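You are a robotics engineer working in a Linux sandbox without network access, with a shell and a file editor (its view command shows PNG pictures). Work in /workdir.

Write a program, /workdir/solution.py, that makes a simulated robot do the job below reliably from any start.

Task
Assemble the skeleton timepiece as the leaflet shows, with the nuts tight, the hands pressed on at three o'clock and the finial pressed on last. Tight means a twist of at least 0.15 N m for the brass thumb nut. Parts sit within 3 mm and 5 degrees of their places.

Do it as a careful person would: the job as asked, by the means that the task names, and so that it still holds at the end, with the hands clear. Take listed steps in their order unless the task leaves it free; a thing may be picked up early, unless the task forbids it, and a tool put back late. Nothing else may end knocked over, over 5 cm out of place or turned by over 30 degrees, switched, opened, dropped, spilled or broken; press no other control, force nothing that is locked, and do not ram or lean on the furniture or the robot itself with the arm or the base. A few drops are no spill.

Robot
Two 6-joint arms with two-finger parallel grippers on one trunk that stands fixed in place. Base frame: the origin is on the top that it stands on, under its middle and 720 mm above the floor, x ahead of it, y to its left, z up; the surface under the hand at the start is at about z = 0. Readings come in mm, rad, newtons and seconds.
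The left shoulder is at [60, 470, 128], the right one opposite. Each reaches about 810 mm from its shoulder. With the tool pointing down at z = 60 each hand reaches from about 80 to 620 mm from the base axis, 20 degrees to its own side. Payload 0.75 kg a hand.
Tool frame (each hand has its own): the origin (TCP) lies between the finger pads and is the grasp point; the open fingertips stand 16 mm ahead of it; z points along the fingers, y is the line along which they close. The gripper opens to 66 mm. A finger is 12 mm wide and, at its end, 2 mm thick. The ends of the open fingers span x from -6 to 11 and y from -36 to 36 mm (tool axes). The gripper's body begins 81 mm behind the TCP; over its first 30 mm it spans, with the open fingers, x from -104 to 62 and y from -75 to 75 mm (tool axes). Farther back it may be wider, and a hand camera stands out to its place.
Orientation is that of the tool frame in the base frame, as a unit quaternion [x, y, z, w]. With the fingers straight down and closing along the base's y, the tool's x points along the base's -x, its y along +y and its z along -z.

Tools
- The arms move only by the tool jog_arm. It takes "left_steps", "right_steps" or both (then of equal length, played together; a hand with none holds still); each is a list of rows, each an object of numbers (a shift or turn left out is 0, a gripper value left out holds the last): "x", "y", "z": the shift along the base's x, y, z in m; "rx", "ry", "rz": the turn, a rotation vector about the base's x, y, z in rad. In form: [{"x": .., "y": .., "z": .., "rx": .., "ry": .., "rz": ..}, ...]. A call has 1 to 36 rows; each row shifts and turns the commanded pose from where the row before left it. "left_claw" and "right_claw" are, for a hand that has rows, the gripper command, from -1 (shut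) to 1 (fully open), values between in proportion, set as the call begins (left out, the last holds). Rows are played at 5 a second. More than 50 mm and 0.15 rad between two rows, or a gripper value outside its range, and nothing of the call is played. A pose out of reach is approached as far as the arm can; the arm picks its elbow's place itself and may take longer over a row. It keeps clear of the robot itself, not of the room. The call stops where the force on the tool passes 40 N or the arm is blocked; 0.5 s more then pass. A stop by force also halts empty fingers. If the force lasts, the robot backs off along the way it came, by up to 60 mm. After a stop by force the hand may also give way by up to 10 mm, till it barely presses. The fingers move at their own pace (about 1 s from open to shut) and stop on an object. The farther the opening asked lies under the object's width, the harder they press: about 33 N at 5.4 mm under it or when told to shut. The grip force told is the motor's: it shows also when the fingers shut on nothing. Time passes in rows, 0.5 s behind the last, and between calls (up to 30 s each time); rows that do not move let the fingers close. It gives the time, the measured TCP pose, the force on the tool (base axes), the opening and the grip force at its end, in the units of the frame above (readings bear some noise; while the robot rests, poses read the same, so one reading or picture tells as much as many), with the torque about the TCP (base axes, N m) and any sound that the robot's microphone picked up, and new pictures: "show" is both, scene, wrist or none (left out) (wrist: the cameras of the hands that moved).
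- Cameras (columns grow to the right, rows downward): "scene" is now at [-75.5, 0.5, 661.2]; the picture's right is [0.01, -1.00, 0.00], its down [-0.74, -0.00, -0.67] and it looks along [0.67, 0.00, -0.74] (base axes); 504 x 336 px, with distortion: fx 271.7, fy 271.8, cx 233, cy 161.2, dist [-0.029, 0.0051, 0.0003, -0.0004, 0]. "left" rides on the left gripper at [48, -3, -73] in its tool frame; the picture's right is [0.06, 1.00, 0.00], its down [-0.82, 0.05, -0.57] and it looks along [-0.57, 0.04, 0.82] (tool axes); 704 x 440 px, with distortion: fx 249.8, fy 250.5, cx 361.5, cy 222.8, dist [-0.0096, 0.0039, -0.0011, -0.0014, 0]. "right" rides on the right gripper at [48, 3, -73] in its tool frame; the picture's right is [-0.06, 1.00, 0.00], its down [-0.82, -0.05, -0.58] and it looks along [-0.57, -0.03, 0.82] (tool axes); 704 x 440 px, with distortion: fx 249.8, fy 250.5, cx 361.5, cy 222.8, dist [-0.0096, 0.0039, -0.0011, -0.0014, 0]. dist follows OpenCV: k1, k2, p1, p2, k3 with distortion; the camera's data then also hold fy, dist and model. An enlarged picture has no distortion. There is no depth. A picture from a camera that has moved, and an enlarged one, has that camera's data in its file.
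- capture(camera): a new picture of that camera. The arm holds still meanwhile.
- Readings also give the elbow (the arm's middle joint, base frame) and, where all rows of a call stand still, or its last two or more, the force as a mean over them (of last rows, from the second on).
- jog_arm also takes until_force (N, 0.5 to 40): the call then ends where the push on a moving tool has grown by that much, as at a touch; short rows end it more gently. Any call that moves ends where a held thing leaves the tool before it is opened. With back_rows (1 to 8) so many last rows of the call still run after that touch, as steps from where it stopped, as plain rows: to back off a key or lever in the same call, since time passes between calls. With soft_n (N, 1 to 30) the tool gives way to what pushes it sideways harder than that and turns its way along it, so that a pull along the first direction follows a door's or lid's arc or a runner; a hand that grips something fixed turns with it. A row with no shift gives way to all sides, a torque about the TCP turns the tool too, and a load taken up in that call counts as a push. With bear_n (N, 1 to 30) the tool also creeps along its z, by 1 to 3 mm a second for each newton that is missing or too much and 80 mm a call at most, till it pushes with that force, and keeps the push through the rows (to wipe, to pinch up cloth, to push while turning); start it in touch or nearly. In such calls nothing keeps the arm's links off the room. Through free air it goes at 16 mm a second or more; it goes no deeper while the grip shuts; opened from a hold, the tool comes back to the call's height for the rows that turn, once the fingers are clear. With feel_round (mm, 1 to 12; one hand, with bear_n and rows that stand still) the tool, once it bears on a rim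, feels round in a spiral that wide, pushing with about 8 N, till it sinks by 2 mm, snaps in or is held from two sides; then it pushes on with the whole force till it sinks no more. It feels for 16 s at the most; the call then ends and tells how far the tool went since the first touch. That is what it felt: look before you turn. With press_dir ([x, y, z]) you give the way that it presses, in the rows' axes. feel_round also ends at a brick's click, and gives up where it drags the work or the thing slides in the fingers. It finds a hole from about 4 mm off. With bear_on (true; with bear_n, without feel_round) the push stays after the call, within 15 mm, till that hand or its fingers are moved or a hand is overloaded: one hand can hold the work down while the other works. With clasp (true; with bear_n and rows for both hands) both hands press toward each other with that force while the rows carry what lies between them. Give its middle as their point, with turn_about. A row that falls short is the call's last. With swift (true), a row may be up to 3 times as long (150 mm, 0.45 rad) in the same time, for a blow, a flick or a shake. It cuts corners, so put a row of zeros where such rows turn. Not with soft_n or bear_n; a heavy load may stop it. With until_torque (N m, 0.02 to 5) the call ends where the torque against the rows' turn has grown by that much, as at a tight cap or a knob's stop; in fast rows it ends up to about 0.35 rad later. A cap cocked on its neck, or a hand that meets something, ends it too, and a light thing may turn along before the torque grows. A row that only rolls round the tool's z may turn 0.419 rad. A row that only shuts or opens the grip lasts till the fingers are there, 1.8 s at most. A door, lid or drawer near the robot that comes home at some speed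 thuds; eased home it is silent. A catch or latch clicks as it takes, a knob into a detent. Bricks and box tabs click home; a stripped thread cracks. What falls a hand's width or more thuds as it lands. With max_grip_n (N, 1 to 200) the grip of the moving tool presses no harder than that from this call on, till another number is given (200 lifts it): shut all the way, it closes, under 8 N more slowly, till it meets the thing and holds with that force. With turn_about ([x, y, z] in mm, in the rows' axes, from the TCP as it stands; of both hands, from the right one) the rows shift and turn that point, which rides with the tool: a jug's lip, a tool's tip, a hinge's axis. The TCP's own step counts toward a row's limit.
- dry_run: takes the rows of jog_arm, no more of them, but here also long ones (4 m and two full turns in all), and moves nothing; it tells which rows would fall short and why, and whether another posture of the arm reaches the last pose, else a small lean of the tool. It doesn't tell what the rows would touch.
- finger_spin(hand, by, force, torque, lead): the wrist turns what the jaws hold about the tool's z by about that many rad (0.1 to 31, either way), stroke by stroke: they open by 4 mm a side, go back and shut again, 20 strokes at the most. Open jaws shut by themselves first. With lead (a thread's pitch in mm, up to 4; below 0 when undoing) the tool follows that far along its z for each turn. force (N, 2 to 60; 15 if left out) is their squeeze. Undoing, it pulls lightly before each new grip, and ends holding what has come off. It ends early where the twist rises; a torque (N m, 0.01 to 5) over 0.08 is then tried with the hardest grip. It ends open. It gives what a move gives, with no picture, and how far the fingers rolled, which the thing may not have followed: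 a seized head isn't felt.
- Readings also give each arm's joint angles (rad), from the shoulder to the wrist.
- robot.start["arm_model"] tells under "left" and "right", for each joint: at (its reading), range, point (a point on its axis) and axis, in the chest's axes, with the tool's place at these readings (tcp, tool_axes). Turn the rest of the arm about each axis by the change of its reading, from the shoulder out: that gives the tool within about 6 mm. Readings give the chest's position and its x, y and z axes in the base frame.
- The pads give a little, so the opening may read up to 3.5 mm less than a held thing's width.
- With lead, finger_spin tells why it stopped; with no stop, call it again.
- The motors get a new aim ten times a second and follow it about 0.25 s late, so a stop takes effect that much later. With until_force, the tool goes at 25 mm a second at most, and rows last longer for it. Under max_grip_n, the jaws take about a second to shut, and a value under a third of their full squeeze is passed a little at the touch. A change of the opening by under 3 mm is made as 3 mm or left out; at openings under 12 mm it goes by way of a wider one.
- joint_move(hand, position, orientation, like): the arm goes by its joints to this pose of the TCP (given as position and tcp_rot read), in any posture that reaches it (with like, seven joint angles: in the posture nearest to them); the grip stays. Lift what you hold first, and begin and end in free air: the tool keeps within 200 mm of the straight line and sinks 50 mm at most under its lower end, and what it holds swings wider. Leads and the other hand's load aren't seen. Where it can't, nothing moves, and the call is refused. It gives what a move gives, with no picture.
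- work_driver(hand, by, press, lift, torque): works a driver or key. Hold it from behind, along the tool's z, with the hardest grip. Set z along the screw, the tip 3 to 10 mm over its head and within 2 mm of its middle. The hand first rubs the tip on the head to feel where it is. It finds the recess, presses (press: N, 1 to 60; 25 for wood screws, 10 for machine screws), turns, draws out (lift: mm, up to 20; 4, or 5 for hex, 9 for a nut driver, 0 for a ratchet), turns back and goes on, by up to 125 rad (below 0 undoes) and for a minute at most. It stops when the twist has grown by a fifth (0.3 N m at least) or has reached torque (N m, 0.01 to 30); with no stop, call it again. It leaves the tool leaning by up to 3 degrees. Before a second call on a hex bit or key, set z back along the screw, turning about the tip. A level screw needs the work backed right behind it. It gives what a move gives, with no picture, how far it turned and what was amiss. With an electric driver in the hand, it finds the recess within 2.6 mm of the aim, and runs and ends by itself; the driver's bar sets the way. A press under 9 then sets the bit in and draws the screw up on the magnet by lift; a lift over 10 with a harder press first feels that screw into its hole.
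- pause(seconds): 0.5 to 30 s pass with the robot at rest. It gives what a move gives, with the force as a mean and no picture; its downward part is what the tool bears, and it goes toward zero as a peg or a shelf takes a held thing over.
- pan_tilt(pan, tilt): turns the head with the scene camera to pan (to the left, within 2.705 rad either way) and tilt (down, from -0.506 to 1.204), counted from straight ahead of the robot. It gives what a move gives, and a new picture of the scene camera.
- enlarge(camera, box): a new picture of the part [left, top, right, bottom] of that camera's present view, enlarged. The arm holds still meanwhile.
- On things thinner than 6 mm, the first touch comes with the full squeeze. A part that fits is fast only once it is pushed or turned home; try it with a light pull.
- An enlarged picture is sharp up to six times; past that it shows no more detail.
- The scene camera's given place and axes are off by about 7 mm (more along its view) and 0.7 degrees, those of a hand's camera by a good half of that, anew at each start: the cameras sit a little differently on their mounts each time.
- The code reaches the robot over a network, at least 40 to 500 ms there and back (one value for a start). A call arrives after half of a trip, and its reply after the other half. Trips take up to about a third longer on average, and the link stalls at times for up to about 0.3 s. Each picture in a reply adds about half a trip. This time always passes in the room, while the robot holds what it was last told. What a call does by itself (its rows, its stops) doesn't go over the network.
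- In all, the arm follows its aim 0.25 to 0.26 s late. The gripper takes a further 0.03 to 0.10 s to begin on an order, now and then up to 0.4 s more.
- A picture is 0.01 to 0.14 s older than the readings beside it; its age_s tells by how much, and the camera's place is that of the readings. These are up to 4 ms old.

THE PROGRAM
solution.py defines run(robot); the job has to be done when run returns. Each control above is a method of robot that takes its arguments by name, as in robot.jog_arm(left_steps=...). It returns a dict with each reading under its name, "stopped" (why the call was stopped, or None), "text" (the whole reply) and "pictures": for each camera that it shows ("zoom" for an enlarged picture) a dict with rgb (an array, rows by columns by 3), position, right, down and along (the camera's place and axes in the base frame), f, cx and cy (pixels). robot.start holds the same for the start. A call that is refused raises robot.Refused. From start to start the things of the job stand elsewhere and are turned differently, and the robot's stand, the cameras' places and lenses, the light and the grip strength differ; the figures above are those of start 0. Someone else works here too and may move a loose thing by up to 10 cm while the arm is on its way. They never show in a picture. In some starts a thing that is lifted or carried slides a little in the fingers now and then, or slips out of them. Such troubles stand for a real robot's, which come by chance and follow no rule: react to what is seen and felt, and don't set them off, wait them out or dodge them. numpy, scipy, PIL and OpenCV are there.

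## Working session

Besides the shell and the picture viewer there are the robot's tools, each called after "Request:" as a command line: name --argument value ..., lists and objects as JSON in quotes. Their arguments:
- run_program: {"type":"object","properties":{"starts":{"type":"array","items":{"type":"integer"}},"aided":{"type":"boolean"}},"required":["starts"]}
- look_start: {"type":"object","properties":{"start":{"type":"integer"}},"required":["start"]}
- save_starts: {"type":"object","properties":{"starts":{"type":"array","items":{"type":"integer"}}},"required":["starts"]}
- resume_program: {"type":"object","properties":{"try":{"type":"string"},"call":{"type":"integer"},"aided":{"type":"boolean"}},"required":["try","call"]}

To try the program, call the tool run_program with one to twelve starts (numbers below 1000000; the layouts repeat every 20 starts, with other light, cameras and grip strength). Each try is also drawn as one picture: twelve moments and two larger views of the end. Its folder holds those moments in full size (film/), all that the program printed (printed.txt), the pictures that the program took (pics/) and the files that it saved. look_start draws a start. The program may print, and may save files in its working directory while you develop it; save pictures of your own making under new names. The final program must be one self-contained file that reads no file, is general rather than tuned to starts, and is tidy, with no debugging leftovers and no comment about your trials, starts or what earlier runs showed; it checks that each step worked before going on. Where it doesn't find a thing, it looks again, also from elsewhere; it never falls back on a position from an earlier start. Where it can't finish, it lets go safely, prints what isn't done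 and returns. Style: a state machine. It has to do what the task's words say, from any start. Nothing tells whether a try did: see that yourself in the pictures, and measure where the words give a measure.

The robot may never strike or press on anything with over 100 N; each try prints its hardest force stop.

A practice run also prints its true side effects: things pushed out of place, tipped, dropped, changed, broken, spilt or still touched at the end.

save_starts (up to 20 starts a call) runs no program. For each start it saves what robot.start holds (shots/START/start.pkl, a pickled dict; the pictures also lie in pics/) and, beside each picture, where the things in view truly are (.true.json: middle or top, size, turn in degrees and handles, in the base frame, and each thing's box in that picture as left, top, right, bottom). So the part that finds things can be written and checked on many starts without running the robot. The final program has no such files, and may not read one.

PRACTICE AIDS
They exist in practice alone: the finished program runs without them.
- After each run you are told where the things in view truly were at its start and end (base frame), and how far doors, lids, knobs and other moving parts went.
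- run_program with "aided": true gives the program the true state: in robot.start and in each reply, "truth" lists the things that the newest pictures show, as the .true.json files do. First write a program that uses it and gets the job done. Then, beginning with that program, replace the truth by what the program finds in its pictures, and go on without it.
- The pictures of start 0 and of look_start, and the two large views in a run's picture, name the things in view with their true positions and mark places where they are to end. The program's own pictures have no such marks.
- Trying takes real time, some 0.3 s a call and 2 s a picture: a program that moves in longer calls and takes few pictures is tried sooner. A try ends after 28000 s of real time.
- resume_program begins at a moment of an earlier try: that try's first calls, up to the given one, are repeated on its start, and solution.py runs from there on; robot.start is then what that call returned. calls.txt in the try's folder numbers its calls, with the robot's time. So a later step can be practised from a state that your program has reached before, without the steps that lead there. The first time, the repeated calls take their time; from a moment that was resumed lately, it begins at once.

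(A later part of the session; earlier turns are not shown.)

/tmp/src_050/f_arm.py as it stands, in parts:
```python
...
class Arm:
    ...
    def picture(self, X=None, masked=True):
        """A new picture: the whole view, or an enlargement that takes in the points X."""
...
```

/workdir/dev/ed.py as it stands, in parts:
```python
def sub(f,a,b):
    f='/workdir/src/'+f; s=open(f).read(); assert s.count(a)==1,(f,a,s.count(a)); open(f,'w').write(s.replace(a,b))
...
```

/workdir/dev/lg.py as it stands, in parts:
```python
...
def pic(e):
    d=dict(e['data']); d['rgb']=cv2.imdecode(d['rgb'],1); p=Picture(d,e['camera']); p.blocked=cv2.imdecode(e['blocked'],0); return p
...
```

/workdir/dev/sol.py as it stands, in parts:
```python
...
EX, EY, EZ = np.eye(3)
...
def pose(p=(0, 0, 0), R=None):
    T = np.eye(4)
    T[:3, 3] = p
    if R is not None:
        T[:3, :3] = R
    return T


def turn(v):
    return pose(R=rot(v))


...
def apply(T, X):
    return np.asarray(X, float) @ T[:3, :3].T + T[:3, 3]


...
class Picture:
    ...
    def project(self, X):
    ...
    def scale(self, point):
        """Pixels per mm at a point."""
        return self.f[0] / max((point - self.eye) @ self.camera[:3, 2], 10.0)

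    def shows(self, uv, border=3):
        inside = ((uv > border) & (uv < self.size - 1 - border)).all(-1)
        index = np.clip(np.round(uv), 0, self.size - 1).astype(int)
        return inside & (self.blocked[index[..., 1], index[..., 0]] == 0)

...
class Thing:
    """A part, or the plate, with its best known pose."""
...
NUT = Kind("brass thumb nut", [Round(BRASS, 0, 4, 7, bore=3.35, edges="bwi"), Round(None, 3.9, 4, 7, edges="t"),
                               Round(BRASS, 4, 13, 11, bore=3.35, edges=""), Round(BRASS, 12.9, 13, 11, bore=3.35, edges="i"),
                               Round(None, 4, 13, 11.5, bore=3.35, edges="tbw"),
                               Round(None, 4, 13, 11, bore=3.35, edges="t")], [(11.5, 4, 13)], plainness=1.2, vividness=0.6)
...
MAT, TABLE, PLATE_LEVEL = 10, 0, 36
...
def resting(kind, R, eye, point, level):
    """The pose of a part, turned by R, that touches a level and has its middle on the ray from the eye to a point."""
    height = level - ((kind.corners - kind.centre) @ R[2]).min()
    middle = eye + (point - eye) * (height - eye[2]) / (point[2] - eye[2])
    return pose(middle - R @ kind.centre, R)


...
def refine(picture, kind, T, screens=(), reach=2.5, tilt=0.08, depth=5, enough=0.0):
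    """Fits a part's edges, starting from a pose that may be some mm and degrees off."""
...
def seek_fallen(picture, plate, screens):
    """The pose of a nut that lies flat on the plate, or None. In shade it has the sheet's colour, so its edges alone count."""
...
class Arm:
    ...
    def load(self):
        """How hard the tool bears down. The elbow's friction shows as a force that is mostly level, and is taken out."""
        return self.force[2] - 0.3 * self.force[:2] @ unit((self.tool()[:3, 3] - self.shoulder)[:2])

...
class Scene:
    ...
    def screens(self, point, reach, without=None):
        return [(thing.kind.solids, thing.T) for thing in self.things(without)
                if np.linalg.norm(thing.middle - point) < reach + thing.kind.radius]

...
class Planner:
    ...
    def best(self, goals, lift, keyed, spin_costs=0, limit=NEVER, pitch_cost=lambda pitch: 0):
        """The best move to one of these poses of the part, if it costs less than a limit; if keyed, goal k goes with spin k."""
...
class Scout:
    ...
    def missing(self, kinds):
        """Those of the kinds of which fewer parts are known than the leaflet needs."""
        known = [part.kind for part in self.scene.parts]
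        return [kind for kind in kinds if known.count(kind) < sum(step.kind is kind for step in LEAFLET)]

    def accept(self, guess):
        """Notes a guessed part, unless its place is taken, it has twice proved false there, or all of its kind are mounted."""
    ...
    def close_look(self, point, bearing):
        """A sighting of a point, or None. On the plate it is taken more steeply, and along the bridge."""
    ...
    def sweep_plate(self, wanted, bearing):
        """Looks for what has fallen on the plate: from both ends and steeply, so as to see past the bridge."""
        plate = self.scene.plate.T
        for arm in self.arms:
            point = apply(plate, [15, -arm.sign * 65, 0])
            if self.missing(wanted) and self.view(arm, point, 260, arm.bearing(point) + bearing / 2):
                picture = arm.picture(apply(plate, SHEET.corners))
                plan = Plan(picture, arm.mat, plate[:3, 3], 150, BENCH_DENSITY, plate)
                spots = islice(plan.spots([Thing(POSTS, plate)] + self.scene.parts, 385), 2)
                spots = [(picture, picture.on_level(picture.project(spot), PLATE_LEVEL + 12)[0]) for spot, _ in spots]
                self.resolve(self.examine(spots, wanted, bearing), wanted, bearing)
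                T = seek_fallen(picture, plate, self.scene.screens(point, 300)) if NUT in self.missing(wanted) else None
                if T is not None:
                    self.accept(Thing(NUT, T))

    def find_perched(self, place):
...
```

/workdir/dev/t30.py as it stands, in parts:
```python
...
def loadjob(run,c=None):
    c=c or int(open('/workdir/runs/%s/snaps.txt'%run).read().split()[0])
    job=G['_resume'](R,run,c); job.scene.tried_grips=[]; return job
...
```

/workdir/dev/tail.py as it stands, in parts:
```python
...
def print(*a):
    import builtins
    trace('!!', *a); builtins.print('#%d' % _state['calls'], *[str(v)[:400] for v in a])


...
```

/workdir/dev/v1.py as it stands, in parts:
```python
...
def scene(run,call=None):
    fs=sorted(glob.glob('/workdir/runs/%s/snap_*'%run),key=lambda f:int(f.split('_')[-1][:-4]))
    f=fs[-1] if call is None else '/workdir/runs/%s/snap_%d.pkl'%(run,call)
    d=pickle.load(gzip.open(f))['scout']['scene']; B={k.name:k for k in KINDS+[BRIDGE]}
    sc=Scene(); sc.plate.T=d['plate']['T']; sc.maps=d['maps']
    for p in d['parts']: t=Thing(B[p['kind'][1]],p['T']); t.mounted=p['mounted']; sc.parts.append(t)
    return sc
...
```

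View /workdir/view/rests.png

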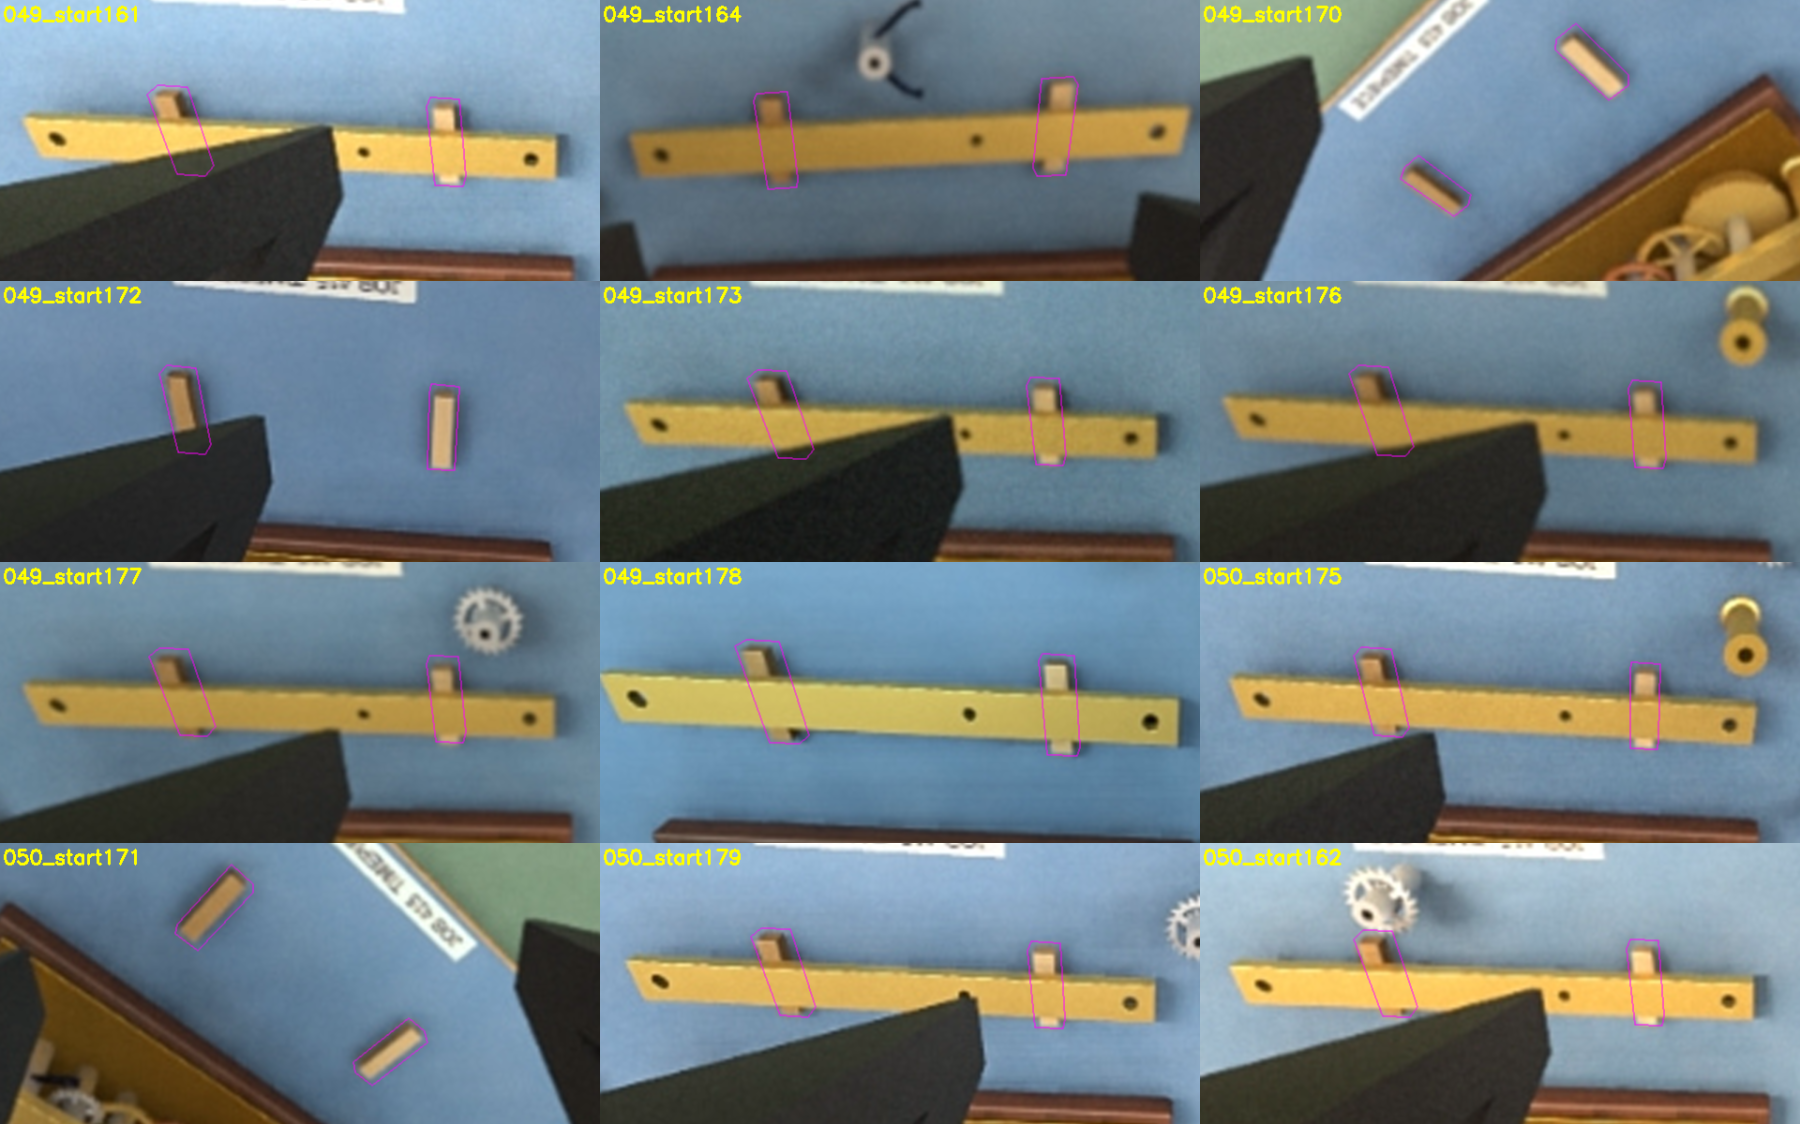

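```bash
cd /workdir; sed -n 176,350p src/e_search.py; cat /tmp/fall.py
```

```text
def refine(picture, kind, T, screens=(), reach=2.5, tilt=0.08, depth=5, enough=0.0):
    """Fits a part's edges, starting from a pose that may be some mm and degrees off."""
    middle, (x, y, z) = apply(T, kind.centre), T[:3, :3].T
    away = unit(middle - picture.eye)
    axes = [tilt * x, tilt * y] * (tilt > 0.03) + [0.09 * z] * (kind.keyed and kind is not DIAL)
    turns = [np.zeros(3)] + axes + [-v for v in axes]
    guesses = [moved(T, np.r_[v, d * away], middle) for v in turns for d in (-depth, 0, depth)]
    prior = stiffness([tilt + 0.005, tilt + 0.005, 0.1], 4, T[:3, :3])
    return seek_edges(picture, kind.solids, guesses, kind.centre, prior, reach, screens, enough=enough)


def fit_round(picture, kind, T, screens):
    """The best fit of a part with a pointer or arms, all the way round its bore."""
    scale, prior = picture.scale(T[:3, 3]), stiffness([0.02, 0.02, 0.1], 1, T[:3, :3])

    def merit(guess):
        outline = Outline(picture, kind.solids, guess, screens)
        return outline.best_shift(0, int(np.clip(round(0.35 * scale), 1, 4)))[1] * (len(outline.uv) + 10)

    guesses = sorted((T @ turn(EZ * yaw) for yaw in np.arange(0, 2 * np.pi, 0.025)), key=merit)[-12:]
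    fits = [fit_edges([picture], kind.solids, guess, kind.centre, prior, (2 + 0.5 * scale, 3, 2, 2), screens) for guess in guesses]
    return max(fits, key=lambda fit: (fit.support - 0.3) * fit.count)


def turn_pointed(picture, kind, fit, screens):
    """A poor fit of a part with a pointer or arms is tried again all the way round."""
    if kind not in POINTED or fit.support > 0.8 * kind.plainness:
        return fit
    other = fit_round(picture, kind, fit.T, screens)
    better = other.support > fit.support + 0.05 and other.support * other.count > 1.08 * fit.support * fit.count
    return other if better and paleness(picture, kind, other.T, screens) < paleness(picture, kind, fit.T, screens) + 0.5 else fit


def which_hand(picture, T, screens):
    """Which of the two clock hands it is whose hub stands at pose T."""
    return max(HANDS, key=lambda kind: fit_round(picture, kind, T, screens).support)


def paleness(picture, kind, T, screens):
    """How much of a clock hand's blade is in sight at pose T but not dark, as where an outline has settled on its shadow."""
    if kind not in HANDS:
        return 0
    X = np.array([[x, y, 1.0] for x in np.arange(7.5, 27, 0.5) for y in np.arange(-2, 2.1, 0.5)])
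    X = apply(T, X[kind.solids[0].distance(X) < -0.3] + 0.5 * EZ)
    uv, screened = picture.project(X), np.any([hidden(solids, where, X, picture.eye, 0.8) for solids, where in screens], axis=0)
    return np.mean(ramp(picture.sample(picture.rgb[..., 0], uv[None]).astype(float), 60, 120) * (picture.shows(uv) & ~screened))


def turn_dial(picture, kind, T, nearly_right=False):
    """A dial's pose turned so that its x points at the red numeral, if that shows. Other parts are left as they are.

    Where the pose is known to be nearly right, the hour marks alone are enough.
    """
    if kind is not DIAL:
        return T
    X = np.stack([ring(r, DIAL.height, 720) for r in np.arange(14, 25.1, 0.5)])
    uv = picture.project(apply(T, X))
    rgb, seen = picture.sample(picture.rgb.astype(np.float32), uv) + 10, picture.shows(uv)
    red, light = np.log(rgb[..., 0] / rgb[..., 1]), rgb[..., 0] / np.median(rgb[..., 0])
    ink = ramp(red - np.median(red), 0.2, 0.45) * seen * (light > 0.45)
    toward = np.tensordot(ink, unit(X[..., :2]), 2)
    if np.linalg.norm(toward) < max(36, 0.7 * ink.sum()) and not nearly_right:
        return T
    strokes = cv2.morphologyEx(np.tile(light[-6:], 3), cv2.MORPH_BLACKHAT, np.ones((1, 15), np.uint8))[:, 720:1440]
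    strokes = cv2.GaussianBlur(np.tile((strokes * seen[-6:]).mean(0), 3)[None].astype(np.float32), (0, 0), 1.5)[0, 720:1440]
    near = np.arange(-40, 41) if nearly_right else int(round(np.degrees(heading(toward)) * 2)) + np.arange(-14, 15)
    ticks = [60 * hour for hour in range(12) if hour % 3]
    return T @ turn(EZ * rad(near[strokes[(near[:, None] + ticks) % 720].sum(1).argmax()] / 2))


class Guess:
    """A part that may lie in a picture, with how well its edges and its colours agree."""

    def __init__(self, plan, kind, T, screens, tilt):
        fit = refine(plan.picture, kind, T, screens, tilt=tilt)
        for wider in (0.25, 0.15) * (tilt > 0):
            if 0.4 < fit.support / kind.plainness < 0.8:
                fit = max(fit, refine(plan.picture, kind, fit.T, screens, tilt=wider), key=lambda fit: fit.support)
        if kind in HANDS and fit.support > 0.5:
            fit = turn_pointed(plan.picture, kind, fit, screens)
        self.kind, self.T = kind, turn_dial(plan.picture, kind, fit.T)
        area = plan.match(kind, fit.T, 1)[0]
        lowest, (low, high) = apply(fit.T, kind.corners)[:, 2].min(), plan.floors
        likeness = np.sqrt(ramp(area / plan.most(kind, fit.T) / kind.vividness, 0.4, 0.9))
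        unmistakable = ramp(fit.support / kind.plainness, 0.6, 0.9) * (kind.radius > 26)
        plausible = max(likeness, unmistakable) * (low - 9 < lowest < high + 12)
        self.trust = fit.support / kind.plainness * plausible * (1 if tilt == 0 and fit.T[2, 2] > 0 else 0.85)
        self.merit = self.trust ** 6 * area
        if kind.radius < 20 or abs(fit.T[2, 2]) > 0.998:
            level = high if lowest + plan.level_at(fit.pivot) > low + high else low
            self.T = resting(kind, self.T[:3, :3], plan.picture.eye, fit.pivot, level)


class Sighting:
    """A close picture of a point where a part may lie: on the bench or, given its pose, on the plate."""

    def __init__(self, picture, mat, point, plate=None):
        self.picture, self.mat, self.point, self.plate = picture, mat, point, plate

    def lay_out(self, others):
        """The picture's plan, and the other things that may hide some of it."""
        plan = Plan(self.picture, self.mat, self.point, 75, 1.25, self.plate)
        others = others if self.plate is None else [Thing(POSTS, self.plate)] + others[1:]
        others = [thing for thing in others if np.linalg.norm(thing.middle - self.point) < 70 + thing.kind.radius]
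        plan.worth[plan.covered(others, 0)] *= 0.2
        return plan, [(thing.kind.solids, thing.T) for thing in others]

    def weigh(self, guess, others):
        """How far this picture bears out a guess made from another."""
        plan, screens = self.lay_out(others)
        return Guess(plan, guess.kind, refine(self.picture, guess.kind, guess.T, screens, 7, 0.06).T, screens, 0.05).trust

    def identify(self, kinds, others, tipped):
        """The best guess at which of these kinds of part it is, standing flat or (if `tipped`) lying anyhow."""
        plan, screens = self.lay_out(others)
        matches = []
        for kind in kinds:
            reach = min(30, 10 + kind.radius)
            ways = [([0], 1, 0)] + [([np.pi], 1, 0)] * (kind is NUT or tipped and kind is not BELL and not kind.reversible)
            if kind is BELL:
                ways.append((rad([0, 20]), 1, 0.08))
            elif tipped:
                ways += [([0], 1, 0.25), (rad([90]), 1, 0.08), (rad(np.arange(20, 161, 20)), 3, 0.08)]
            for tilts, count, leeway in ways:
                for area, T in best_matches(plan, kind, self.point, tilts, reach, count):
                    likeness = area / plan.most(kind, T) / kind.vividness
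                    if likeness > 0.5:
                        matches.append((min(likeness, 1.2) * np.sqrt(area), kind, T, leeway))
        matches.sort(key=lambda match: -match[0])
        guesses = [Guess(plan, kind, T, screens, leeway) for _, kind, T, leeway in matches[:12 if tipped else 7]]
        best = max(guesses, key=lambda guess: guess.merit, default=None)
        return best and max((guess for guess in guesses if guess.kind is best.kind), key=lambda guess: guess.trust)


def seek_perched(picture, stud):
    """The best fit of a nut that stands, perhaps askew, beside a point on a stud."""
    guesses = [pose(stud + EZ * z) @ turn(tilt) @ pose(-NUT.centre) for tilt in [np.zeros(3), *ring(0.26, 0, 8)] for z in (-3, 5)]
    fit = seek_edges(picture, NUT.solids, guesses, NUT.centre, stiffness([0.12, 0.12, 0.1], 5), 24, (), 6)
    return max(fit, refine(picture, NUT, fit.T, tilt=0.15), key=lambda fit: fit.support)


def seek_fallen(picture, plate, screens):
    """The pose of a nut that lies flat on the plate, or None. In shade it has the sheet's colour, so its edges alone count."""
    prior, best = stiffness([0.01, 0.01, 0.1], [5, 5, 2]), (0.7 * NUT.plainness, None)
    for x, y, tilt in product(range(-54, 55, 18), range(-117, 118, 18), (0, np.pi)):
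        T = plate @ pose([x, y, NUT.centre[2]]) @ turn(EX * tilt) @ pose(-NUT.centre)
        if len(Outline(picture, NUT.solids, T, screens).uv) > 60:
            fit = seek_edges(picture, NUT.solids, [T], NUT.centre, prior, 11, screens, 1, enough=0)
            if fit.count > 100 and fit.support > best[0] and abs(fit.pivot[2] - PLATE_LEVEL - NUT.centre[2]) < 7:
                best = fit.support, resting(NUT, T[:3, :3], picture.eye, fit.pivot, PLATE_LEVEL)
    trace('fallen', best[0], None if best[1] is None else best[1][:3, 2:].T)  #dev
    return best[1]


def seek_bridge(picture, mat, near, reach, others):
    """Looks for the bridge in a wide picture; gives its fit or None."""
    plan, T = Plan(picture, mat, near[:3, 3], reach + 140, 0.4), near
    plan.worth[plan.covered(others)] = 0
    for reach, turns in (reach, np.arange(-1.56, 1.57, 0.06)), (8, np.arange(-0.04, 0.05, 0.01)):
        area, T = max((plan.match(BRIDGE, T @ turn(EZ * a), reach) for a in turns), key=lambda match: match[0])
    if area < 2000:
        return None
    return fit_edges([picture], BRIDGE.solids, T, BRIDGE.centre, stiffness(0.02, 8), (5, 4, 3, 2, 2))


def turn_bridge(picture, T):
    """The bridge's pose, the way round in which a close picture shows its middle hole."""
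    def hole(T):
        centres = np.array([[x, y, 0] for x in np.arange(-4, 4.1) for y in np.arange(-8, 8.1)]) + BRIDGE_MIDDLE.mouth
        inner, outer = (picture.sample(picture.tone, picture.project(apply(T, centres[:, None] + ring(r, BRIDGE.height, 12)))) for r in (2, 4.3))
        return np.sort(np.linalg.norm(inner - outer, axis=2), axis=1)[:, 3].max()

    return max(T, T @ turn(EZ * np.pi), key=hole)


from t30 import *
import os
G['trace']=lambda *a: OUT.append(a); OUT=[]
for f in sorted(glob.glob('/workdir/runs/0[45][0-9]_start*/trace.txt'))[::-1]:
    run=f.split('/')[-2]
    if run<'047' : break
    t=open(f).read()
    if 'hunch' not in t and '!! step' not in t: continue
    snaps=[(int(l.split()[0]),l.split()[1]) for l in open('/workdir/runs/%s/snaps.txt'%run)]
    E=[e for e in load(run) if e['tag']=='sweep_plate']
    for e in E[:8]:
        c=max(s for s,n in snaps if s<=e['call'] and n=='choose'); job=loadjob(run,c); S=job.scene; S.rests=[]
        p=pic(e); p.__class__=G['Picture']; t0=time.time()
        G['NUT'].plainness=0.8
        T=G['seek_fallen'](p,S.plate.T,S.screens(S.plate.T[:3,3],400))
        print(run,e['call'],'step',job.done+1,round(OUT[-1][1],2),None if T is None else (np.round(apply(T,NUT.centre)),T[2,2].round()),'%.1fs'%(time.time()-t0),flush=True)
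```

```bash
cd /workdir; cat > /tmp/r3.py <<'EOF'
from t30 import *
L=load('050_start171'); job=loadjob('050_start171',950); S=job.scene
for e in L:
    if e['tag'] in('close_look','sweep_plate') and e['call']>950:
        p=pic(e); c=np.array([416.4,-131.6,42.5])
        if p.shows(p.project(c[None]))[0]:
            scr=[(t.kind.solids,t.T) for t in S.parts if t.mounted]
            F=[refine(p,NUT,pose(c)@turn(EX*a)@pose(-NUT.centre),scr,6,0.01) for a in (0,np.pi)]
            print(e['call'],e['tag'],round(p.scale(c),1),[(round(f.support,2),f.count) for f in F],np.round(F[1].pivot,1))
EOF
cd dev; PYTHONPATH=.:$PYTHONPATH timeout 500 python /tmp/r3.py
```

```text
966 sweep_plate 2.2 [(0.87, 130), (0.97, 140)] [ 415.1 -133.3   39.7]
1025 sweep_plate 2.0 [(0.0, 0), (0.0, 0)] [ 415.  -128.4   46.1]
1032 sweep_plate 2.0 [(0.97, 172), (0.99, 171)] [ 417.6 -129.6   39. ]
1034 close_look 3.8 [(0.77, 171), (1.03, 171)] [ 416.6 -131.1   40.3]
1036 close_look 3.8 [(0.65, 170), (0.99, 171)] [ 415.2 -132.6   41. ]
1119 sweep_plate 1.4 [(0.81, 122), (0.9, 126)] [ 416.5 -133.9   43.1]
1124 sweep_plate 2.5 [(0.79, 117), (0.83, 126)] [ 418.3 -130.2   39.1]
1128 close_look 4.0 [(0.61, 118), (0.98, 125)] [ 415.2 -133.6   40.3]
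1206 sweep_plate 2.1 [(0.9, 143), (0.97, 145)] [ 417.7 -130.4   39.8]
1318 sweep_plate 2.0 [(0.06, 4), (0.18, 5)] [ 416.6 -135.6   39.1]
1325 sweep_plate 2.1 [(1.0, 171), (1.06, 170)] [ 414.9 -133.9   39.8]
1327 close_look 3.8 [(0.73, 169), (0.99, 167)] [ 416.3 -131.8   42. ]
1378 sweep_plate 2.0 [(0.57, 22), (0.62, 36)] [ 416.8 -133.2   44. ]
1385 sweep_plate 2.0 [(0.97, 171), (1.02, 170)] [ 417.6 -129.4   39.5]
1428 sweep_plate 2.0 [(0.15, 4), (0.19, 3)] [ 418.  -135.    39.2]
1435 sweep_plate 2.0 [(1.08, 171), (1.03, 171)] [ 417.6 -129.2   39.2]
1437 close_look 3.9 [(0.69, 172), (0.95, 170)] [ 416.5 -131.5   41.6]
1464 sweep_plate 2.0 [(0.61, 21), (0.66, 30)] [ 415.4 -129.4   47. ]
1471 sweep_plate 2.1 [(1.0, 170), (0.99, 171)] [ 416.8 -130.8   41.2]
1473 close_look 3.9 [(0.71, 171), (1.02, 171)] [ 416.8 -131.4   41.6]
1540 sweep_plate 1.4 [(0.85, 117), (1.03, 131)] [ 416.2 -136.4   39.9]
1547 sweep_plate 2.5 [(0.77, 114), (0.84, 118)] [ 416.9 -130.6   43.4]
1551 close_look 4.0 [(0.67, 120), (0.97, 127)] [ 415.3 -133.    41. ]
```

```bash
cd /workdir; cat > /tmp/e7.py <<'EOF'
from ed import *
sub('e_search','''def seek_bridge(picture''','''def way_up(picture, T, screens):
    """The pose of a nut on the plate, the way up in which it fits a close picture best."""
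    guesses = [T @ pose(NUT.centre) @ turn(EX * tilt) @ pose(-NUT.centre) for tilt in (0, np.pi)]
    fit = max((refine(picture, NUT, guess, screens, 6, 0.01) for guess in guesses), key=lambda fit: fit.support)
    return resting(NUT, fit.T[:3, :3], picture.eye, fit.pivot, PLATE_LEVEL)


def seek_bridge(picture''')
sub('j_scout','''                T = seek_fallen(picture, plate, self.scene.screens(point, 300)) if NUT in self.missing(wanted) else None
                if T is not None:
                    self.accept(Thing(NUT, T))
''','''                screens = self.scene.screens(point, 300)
                T = seek_fallen(picture, plate, screens) if NUT in self.missing(wanted) else None
                if T is not None and (sighting := self.close_look(apply(T, NUT.centre), bearing)):
                    self.accept(Thing(NUT, way_up(sighting.picture, T, screens)))
''')
EOF
cat dev/ed.py; cd dev; PYTHONPATH=.:$PYTHONPATH python /tmp/e7.py; cd ..; cat src/f_arm.py
```

```text
def sub(f,a,b):
    f='/workdir/src/'+f; s=open(f).read(); assert s.count(a)==1,(f,a,s.count(a)); open(f,'w').write(s.replace(a,b))
def between(f,a,b,new):
    f='/workdir/src/'+f; s=open(f).read(); i=s.index(a); j=s.index(b,i+1) if b else len(s); open(f,'w').write(s[:i]+new+s[j:])
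# -------------------------------------------------------------------- arms

class Mishap(Exception):
    """A step went wrong in a way that can be tried again."""


JOINTS = [0, 1, 3, 4, 5, 6]
JERKS = np.array([1.5, 3, 5, 1, 1, 1.5]) / 1000
STIFFNESS = np.array([43, 265, 227, 10.4, 37, 10.4])
OPEN = 66
TIP = np.array([2.5, 0, 16])
PAD = TIP - 4 * EZ
HULL = np.array([TIP] + [(x, y, -81) for x in (-104, 62) for y in (-75, 0, 75)] + [(0, 0, -140), (0, 0, -200)])
HULL_ROOM = np.array([20] + [0] * 6 + [40, 40])


def tool_axes(bearing, lean):
    """The fingers point down, leaning out along a bearing; the camera is on the side behind that bearing."""
    return rot(EZ * bearing) @ rot(EY * (np.pi - lean))


def finger_section(back, opening, side):
    """The four corners of a finger, so far back from its tip (tool frame)."""
    near, far = 7.4 + 0.2 * back + 0.9 * max(back - 52, 0), -2.4 - 0.35 * back
    inner, outer = opening / 2 + 0.1 * back, opening / 2 + 1.6 + 0.46 * back
    return np.array([[x, side * y, TIP[2] - back] for x in (near, far) for y in (inner, outer)])


def finger_edges(opening):
    lines = []
    for side in (-1, 1):
        tip, back = finger_section(0, opening, side), finger_section(30, opening, side)
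        for A, B, n in (tip[1], back[1], 16), (tip[2], back[2], 14), (tip[0], tip[2], 10):
            lines.append((A + 0.06 * (B - A), A + 0.94 * (B - A), n))
    return [Lines(lines)]


class Arm:
    """One arm: its kinematics, its joints' friction, its gripper and its camera.

    Joint angles are those that the motors read; poses are true ones, as far as `errors`
    (six joint offsets, a small turn of the camera and a small shift of the hand) is known.
    """

    def __init__(self, robot, side):
        self.robot, self.side = robot, side
        start, model = robot.start, robot.start["arm_model"][side]
        points = np.array(model["point"])[JOINTS]
        upper = points[2] - points[1]
        self.shoulder = points[1] + start["chest position"]
        self.links = np.linalg.norm([upper, points[4] - points[2], model["tcp"] - points[4]], axis=1)
        self.sign = np.sign(model["axis"][0][2])
        self.knee = np.arctan2(cross(model["axis"][1], EZ) @ upper, upper[2]) - model["at"][1]
        self.range = np.array(model["range"])[JOINTS]
        self.range[2, 0], self.range[3], self.range[4, 0] = self.knee + 0.25, (-1.9, 1.9), 0.2
        self.errors, self.snapped = np.zeros(12), False
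        self.note(start)
        self.lose_aim()
        self.friction = np.array([6, 12.3, 9, 2, 2.5, 4.5]) / 1000
        self.told_mount = inv(self.forward(self.q)) @ self.told_camera(start["pictures"][side])
        self.mount = self.told_mount
        self.wide = Picture(start["pictures"][side], self.camera())
        self.mat = np.array([85.0, 120.0, 150.0])

    # Kinematics

    def forward(self, q):
        waist = rot(EZ * self.sign * q[0])
        upper, fore = waist @ rot(EY * (q[1] + self.knee)), waist @ rot(EY * (q[1] + q[2]))
        hand = fore @ rot(EZ * self.sign * q[3]) @ rot(EY * q[4]) @ rot(EZ * self.sign * q[5])
        return pose(self.shoulder + np.c_[upper[:, 2], fore[:, 2], hand[:, 2]] @ self.links, hand)

    def inverse(self, T):
        """Joint angles for a pose or an array of poses; out of reach, the arm is stretched."""
        R, (a, b, c) = T[..., :3, :3], self.links
        x, y, z = np.moveaxis(T[..., :3, 3] - c * R[..., 2] - self.shoulder, -1, 0)
        waist = np.arctan2(y, x)
        bend = np.arccos(np.clip((x * x + y * y + z * z - a * a - b * b) / (2 * a * b), -1, 1))
        upper = np.arctan2(np.hypot(x, y), z) - np.arctan2(b * np.sin(bend), a + b * np.cos(bend))
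        M = Rotation.from_euler("ZY", np.stack([waist, upper + bend], -1)).inv().as_matrix() @ R
        return np.stack([self.sign * waist, upper - self.knee, bend + self.knee,
                         self.sign * np.arctan2(M[..., 1, 2], M[..., 0, 2]), np.arccos(np.clip(M[..., 2, 2], -1, 1)),
                         self.sign * np.arctan2(M[..., 2, 1], -M[..., 2, 0])], -1)

    def joints(self, T):
        return self.inverse(T @ pose(-self.errors[9:])) - self.errors[:6]

    def leeway(self, T):
        """How far the joints are from their limits at a pose (negative: out of reach)."""
        q = self.joints(T)
        return np.minimum(q - self.range[:, 0], self.range[:, 1] - q).min(-1)

    def crowding(self, T):
        """By how many mm the hand comes too near the robot's trunk or the arm's own base, at a pose or an array of poses."""
        X = placed(T, HULL)
        trunk, foot = np.hypot(X[..., 0], X[..., 1]) - HULL_ROOM, np.linalg.norm(X - self.shoulder * [1, 1, 0], axis=-1)
        palm = np.linalg.norm(T[..., :3, 3] - 40 * T[..., :3, 2] - self.shoulder * [1, 1, 0] - 40 * EZ, axis=-1)
        return np.maximum(np.maximum(95 - trunk, 160 - foot).max(-1), np.maximum(195 - palm, 0))

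    def reachable(self, T):
        """The pose itself or, if that is out of reach, the nearest one with the hand leaning about its fingertips."""
        if self.leeway(T) > 0:
            return T
        tip = apply(T, TIP)
        across = unit(cross(EZ, tip - self.shoulder))
        poses = np.array([moved(T, np.r_[across * lean, 0, 0, 0], tip) for lean in sorted(np.arange(-0.7, 0.7, 0.02), key=abs)])
        able = self.leeway(poses) > 0
        if not able.any():
            raise Mishap("the way is out of reach")
        return poses[able.argmax()]

    def tool(self, q=None):
        return self.forward((self.q if q is None else q) + self.errors[:6]) @ pose(self.errors[9:])

    def camera(self, errors=None):
        errors = self.errors if errors is None else errors
        return self.forward(self.q + errors[:6]) @ moved(self.mount, errors[6:], TIP)

    def bearing(self, point):
        return heading(point - self.shoulder)

    # Moving

    def ask(self, control, **arguments):
        try:
            reply = getattr(self.robot, control)(**arguments)
        except self.robot.Refused as refusal:
            raise Mishap(f"{control} was refused: {refusal}") from refusal
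        self.snapped |= "snap" in (reply.get("heard") or "")
        return reply

    def note(self, reply):
        side = self.side
        self.q = self.inverse(pose(reply[side + "_position"], Rotation.from_quat(reply[side + "_tcp_rot"]).as_matrix()))
        self.opening = reply[side + "_grip_width"]
        self.force, self.torque = np.array(reply[side + "_wrist_force"]), np.array(reply[side + "_torque"])
        self.stopped, self.text = reply["stopped"], reply["text"]

    def command(self, aims, opening=None, **options):
        """Sends the motors' aim through these joint angles."""
        rows, before = [], self.forward(self.aim)
        for aim in aims:
            after = self.forward(aim)
            step = np.r_[(after[:3, 3] - before[:3, 3]) / 1000, rotvec(after[:3, :3] @ before[:3, :3].T)]
            n = int(max(np.linalg.norm(step[:3]) / 0.049, np.linalg.norm(step[3:]) / 0.149) / (3 if options.get("swift") else 1)) + 1
            rows += [dict(zip(("x", "y", "z", "rx", "ry", "rz"), map(float, step / n)))] * n
            before = after
        if opening is not None:
            options[self.side + "_claw"] = float(np.clip(2 * opening / OPEN - 1, -1, 1))
        self.aim = aims[-1]
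        for first in range(0, len(rows), 36):
            self.note(self.ask("jog_arm", **{self.side + "_steps": rows[first:first + 36]}, **options))
            if self.stopped or "out of reach" in self.text:
                self.lose_aim()
                raise Mishap(self.stopped or "the arm fell short of its way")

    def lose_aim(self):
        """After the robot has moved its aim by itself, takes it to be where the arm is."""
        self.aim, self.due, self.sure, self.way = self.q.copy(), self.q.copy(), False, np.zeros(6)

    def fix_aim(self):
        """In free air, sets the motors' aim to a known pose."""
        T = self.forward(self.aim)
        self.note(self.ask("joint_move", hand=self.side, position=T[:3, 3].tolist(), like=np.insert(self.aim, 2, 0).tolist(),
                           orientation=Rotation.from_matrix(T[:3, :3]).as_quat().tolist()))
        self.due, self.sure, self.way = self.q.copy(), True, np.zeros(6)

    def play(self, q):
        """How far each joint trails its aim; the shoulder's friction grows with its load."""
        wrist = self.forward(q) @ pose(-self.links[2] * EZ)
        return self.friction * [1, 0.42 + np.hypot(*(wrist[:3, 3] - self.shoulder)[:2]) / 900, 1, 1, 1, 1]

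    def follow(self, path, opening=None, touching=False, **options):
        """Moves the joints through a path. A joint that turns back is first led across its friction.

        A joint that stays still is relieved of its strain, so that it doesn't creep.
        The path begins where the joints are or, when `touching` something, where they would be without it.
        """
        aims, aim, q = [], self.aim, self.due if touching else self.q
        moving = np.abs(path - q).max(0) > 1e-9
        for goal in path:
            step = goal - q
            step[(np.abs(step) < 0.0007) & (step * self.way <= 0)] = 0
            way = moving * np.where(step == 0, self.way, np.sign(step))
            aim, q, self.way = aim + step + (way - self.way) * self.play(goal), q + step, way
            aims.append(aim)
        self.due = q
        self.command(aims, opening, **options)

    def line(self, start, end, pace=45):
        """Joint angles along a straight move, `pace` mm or less to a row."""
        shift, twist = end[:3, 3] - start[:3, 3], rotvec(end[:3, :3] @ start[:3, :3].T)
        n = int(max(np.linalg.norm(shift) / pace, np.linalg.norm(twist) / 0.13)) + 1
        poses = [pose(start[:3, 3] + s * shift, rot(s * twist) @ start[:3, :3]) for s in np.arange(1, n + 1) / n]
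        return [self.joints(self.reachable(T)) for T in poses]

    def arc(self, start, end):
        """Joint angles along an even move of all joints."""
        coarse = np.array([self.forward(q) for q in np.linspace(start, end, 9)])
        length = np.linalg.norm(np.diff(coarse[:, :3, 3], axis=0), axis=1).max() * 8
        twist = max(np.linalg.norm(rotvec(B[:3, :3] @ A[:3, :3].T)) for A, B in zip(coarse, coarse[1:])) * 8
        return list(np.linspace(start, end, int(max(length / 46, twist / 0.14)) + 2)[1:])

    def travel(self, T, opening=None):
        """Swings the arm to a pose, never lower on the way than a straight line would be."""
        if np.abs(self.aim - self.q).max() > 0.06:
            trace('!! aim lost', self.aim - self.q)  #dev
            self.lose_aim()
        if not self.sure:
            self.fix_aim()
        path = self.arc(self.q, self.joints(self.reachable(T)))
        poses = np.array([self.tool(q) for q in path])
        poses[:, 2, 3] = np.maximum(poses[:, 2, 3], np.linspace(self.tool()[2, 3], T[2, 3], len(path) + 1)[1:])
        self.follow([high if leeway > 0 else q for q, high, leeway in zip(path, self.joints(poses), self.leeway(poses))], opening)

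    def glide(self, T, pace=45, opening=None):
        self.follow(self.line(self.tool(), T, pace), opening)

    def steer(self, T, points, slack=1.0, gain=1.0):
        """A short move that brings some points of the tool to where pose T has them, in height within the slack.

        The big joints move in jerks, so they are left still where the others can make up for them.
        """
        def error(q):
            tool = self.tool(q)
            miss = (apply(tool, points) - apply(T, points)) / [0.2, 0.2, slack]
            return np.r_[miss.ravel(), rotvec(tool @ inv(T)) / [0.005, 0.005, 0.012]]

        T = self.reachable(T)
        goal = self.joints(T)
        J = np.stack([error(goal + 1e-4 * e) / 1e-4 for e in np.eye(6)], 1)
        risk, plans = ((J * JERKS) ** 2).sum(0), []
        for still in product((False, True), repeat=6):
            still, miss = np.array(still), self.q - goal
            miss[~still] = np.linalg.lstsq(J[:, ~still], -J[:, still] @ miss[still], rcond=None)[0]
            plans.append(((error(goal + miss) ** 2).sum() + risk[~still].sum(), goal + miss))
        self.inch(self.q, self.q + gain * (min(plans, key=lambda plan: plan[0])[1] - self.q))

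    def lowering(self, point):
        """The change of the joints that lowers a point of the tool by 1 mm: of the shoulder alone, which keeps it closely in line."""
        nudge = 1e-4 * np.eye(6)[1]
        return nudge / (apply(self.tool(), point) - apply(self.tool(self.q + nudge), point))[2]

    def sink(self, depth, point, touching=False):
        start = self.due if touching else self.q
        self.inch(start, start + depth * self.lowering(point), touching)

    def inch(self, start, end, touching=False):
        rows = int(np.linalg.norm((self.tool(start) - self.tool(end))[:3, 3]) / 5) + 2
        self.follow(list(np.linspace(start, end, rows)[1:]) + [end], touching=touching)

    def stir(self):
        """Circles the fingertips in a small, widening spiral."""
        s = np.linspace(0, 1, 19)[1:]
        shifts = np.zeros((len(s), 6))
        shifts[:, 3:5] = (0.35 + 0.65 * s)[:, None] * np.c_[0.013 * np.sin(6 * np.pi * s), 0.0085 * np.cos(6 * np.pi * s)]
        self.command(list(self.aim + shifts) + [self.aim])

    def rub(self, size):
        """Takes the load off the hand and lets it grow again slowly, while the wrist rocks and sways.

        A part that bears on a post is thus drawn across the post's middle time and again.
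        """
        s = np.linspace(0, 1, 33)
        shifts = np.outer(8 * s, self.lowering(PAD))
        shifts[:, 3:5] = size * np.c_[0.014 * np.sin(4 * np.pi * s), 0.017 * np.sin(14 * np.pi * s)]
        self.follow([self.q] * 2 + list(self.q + shifts) + [self.q + shifts[-1]], touching=True)

    def wiggle(self, radius, sway=0.0):
        """Works the whole hand twice round a small level circle, swaying it to and fro about the upright."""
        phases, T = np.linspace(0, 4 * np.pi, 17), self.tool(self.due)
        twists = [[0, 0, sway * np.sin(1.5 * a), radius * np.cos(a), radius * np.sin(a), 0] for a in phases] + [[0] * 6] * 2
        self.follow([self.joints(moved(T, np.array(twist, float), apply(T, PAD))) for twist in twists], touching=True)

    def push(self, force, point):
        """Strains the joints so that a point of the tool presses straight down harder by so many newtons.

        It eases off at the end, so that nothing gives way between two calls, when no sound is told.
        """
        rates = np.array([apply(self.tool(self.q + 1e-4 * e) - self.tool(), point)[2] for e in np.eye(6)]) / 1e-4
        strain = -rates / 1000 / STIFFNESS
        self.due = self.due + force * strain
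        self.command([self.aim + (force + extra) * strain for extra in (0, 3, 3, 3, 3, 3, 0)])

    def load(self):
        """How hard the tool bears down. The elbow's friction shows as a force that is mostly level, and is taken out."""
        return self.force[2] - 0.3 * self.force[:2] @ unit((self.tool()[:3, 3] - self.shoulder)[:2])

    def relax(self):
        """Takes the strain out of the joints, so that the hand stays put when it lets go."""
        self.follow([self.q, self.q], touching=True)

    def set_fingers(self, opening, **options):
        self.command([self.aim], opening, **options)

    def gauge_friction(self):
        """Rocks all joints to and fro, and takes their friction from how far they trail."""
        here, lags = self.aim, []
        for way in (1, -1, 1, -1):
            self.command([here - way * 0.035] * 2 + [here - way * 0.02, here - way * 0.01, here, here])
            lags.append(way * (here - self.q))
        found = np.clip(np.mean(lags, axis=0) * self.friction / self.play(here), 0.001, 0.025)
        self.friction = self.friction + [0.75, 0.3, 0.35, 0.5, 0.3, 0.6] * (found - self.friction)
        self.way = -np.ones(6)
        trace('friction', self.friction * 1000)  #dev

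    # Seeing

    @staticmethod
    def told_camera(data):
        return pose(data["position"], square_up(np.c_[data["right"], data["down"], data["along"]]))

    def picture(self, X=None, masked=True):
        """A new picture: the whole view, or an enlargement that takes in the points X."""
        if X is None:
            data = self.ask("capture", camera=self.side)["pictures"][self.side]
        else:
            data = self.ask("enlarge", camera=self.side, box=self.box(X))["pictures"]["zoom"]
        self.q = self.inverse(self.told_camera(data) @ inv(self.told_mount))
        picture = Picture(data, self.camera())
        if masked:
            self.mask_fingers(picture)
        if X is None:
            mat = mat_colour(picture)
            self.mat = self.mat if mat is None else mat
        return picture

    def box(self, X):
        self.wide.camera, size = self.camera(), self.wide.size
        uv = np.clip(self.wide.project(X), 0, size)
        span = np.ceil(size * np.clip((np.ptp(uv, axis=0) / size).max(), 1 / 6, 1)).astype(int)
        corner = np.clip((uv.min(0) + uv.max(0) - span) / 2, 0, size - span).astype(int)
        return [int(v) for v in np.r_[corner, corner + span]]

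    def mask_fingers(self, picture):
        for side in (-1, 1):
            for backs in (-0.6, 50), (50, 72):
                sections = np.vstack([finger_section(back, self.opening - 0.8, side) for back in backs])
                sections += [[0.7, 0, 0], [0.7, 1.2 * side, 0], [-0.7, 0, 0], [-0.7, 1.2 * side, 0]] * 2
                picture.block(apply(self.tool(), sections))

    def find_mount(self):
        """Finds where the camera truly sits, from the fingertips' outline at two openings."""
        views = []
        for opening in (24, OPEN):
            self.set_fingers(opening)
            span = TIP + [[x, y, 0] for x in (-28, 22) for y in (-self.opening / 2 - 22, self.opening / 2 + 22)]
            views.append((self.picture(apply(self.tool(), span), masked=False), self.opening))
        tool, prior = self.tool(), stiffness(0.001, 8)
        toward = unit(apply(tool, TIP) - self.camera()[:3, 3])
        guesses = [pose(toward * depth) @ tool for depth in np.arange(-12, 12.1, 1.5)]
        fits = [seek_edges(picture, finger_edges(opening), guesses, TIP, prior, 12) for picture, opening in views]
        if min(fit.support for fit in fits) < 0.5:
            raise Mishap("the fingertips were not made out")
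        weights = [fit.information[3:, 3:] for fit in fits]
        tip = np.linalg.solve(sum(weights), sum(w @ fit.pivot for w, fit in zip(weights, fits)))
        self.mount = pose(TIP - apply(inv(tool), tip)) @ self.mount

    def viewpoint(self, point, distance, bearing, lean, slant):
        """The tool's pose from which the camera sees a point at a slant to the fingers."""
        R = tool_axes(bearing, lean)
        return pose(point - R @ (self.mount[:3, 3] + distance * rot(-slant * EY) @ EZ), R)

Traceback (most recent call last):
  File "/tmp/e7.py", line 2, in <module>
    sub('e_search','''def seek_bridge(picture''','''def way_up(picture, T, screens):
    ~~~^^^^^^^^^^^^^^^^^^^^^^^^^^^^^^^^^^^^^^^^^^^^^^^^^^^^^^^^^^^^^^^^^^^^^^^^^^^^^
  File "/workdir/dev/ed.py", line 2, in sub
    f='/workdir/src/'+f; s=open(f).read(); assert s.count(a)==1,(f,a,s.count(a)); open(f,'w').write(s.replace(a,b))
                           ~~~~^^^
FileNotFoundError: [Errno 2] No such file or directory: '/workdir/src/e_search'
```

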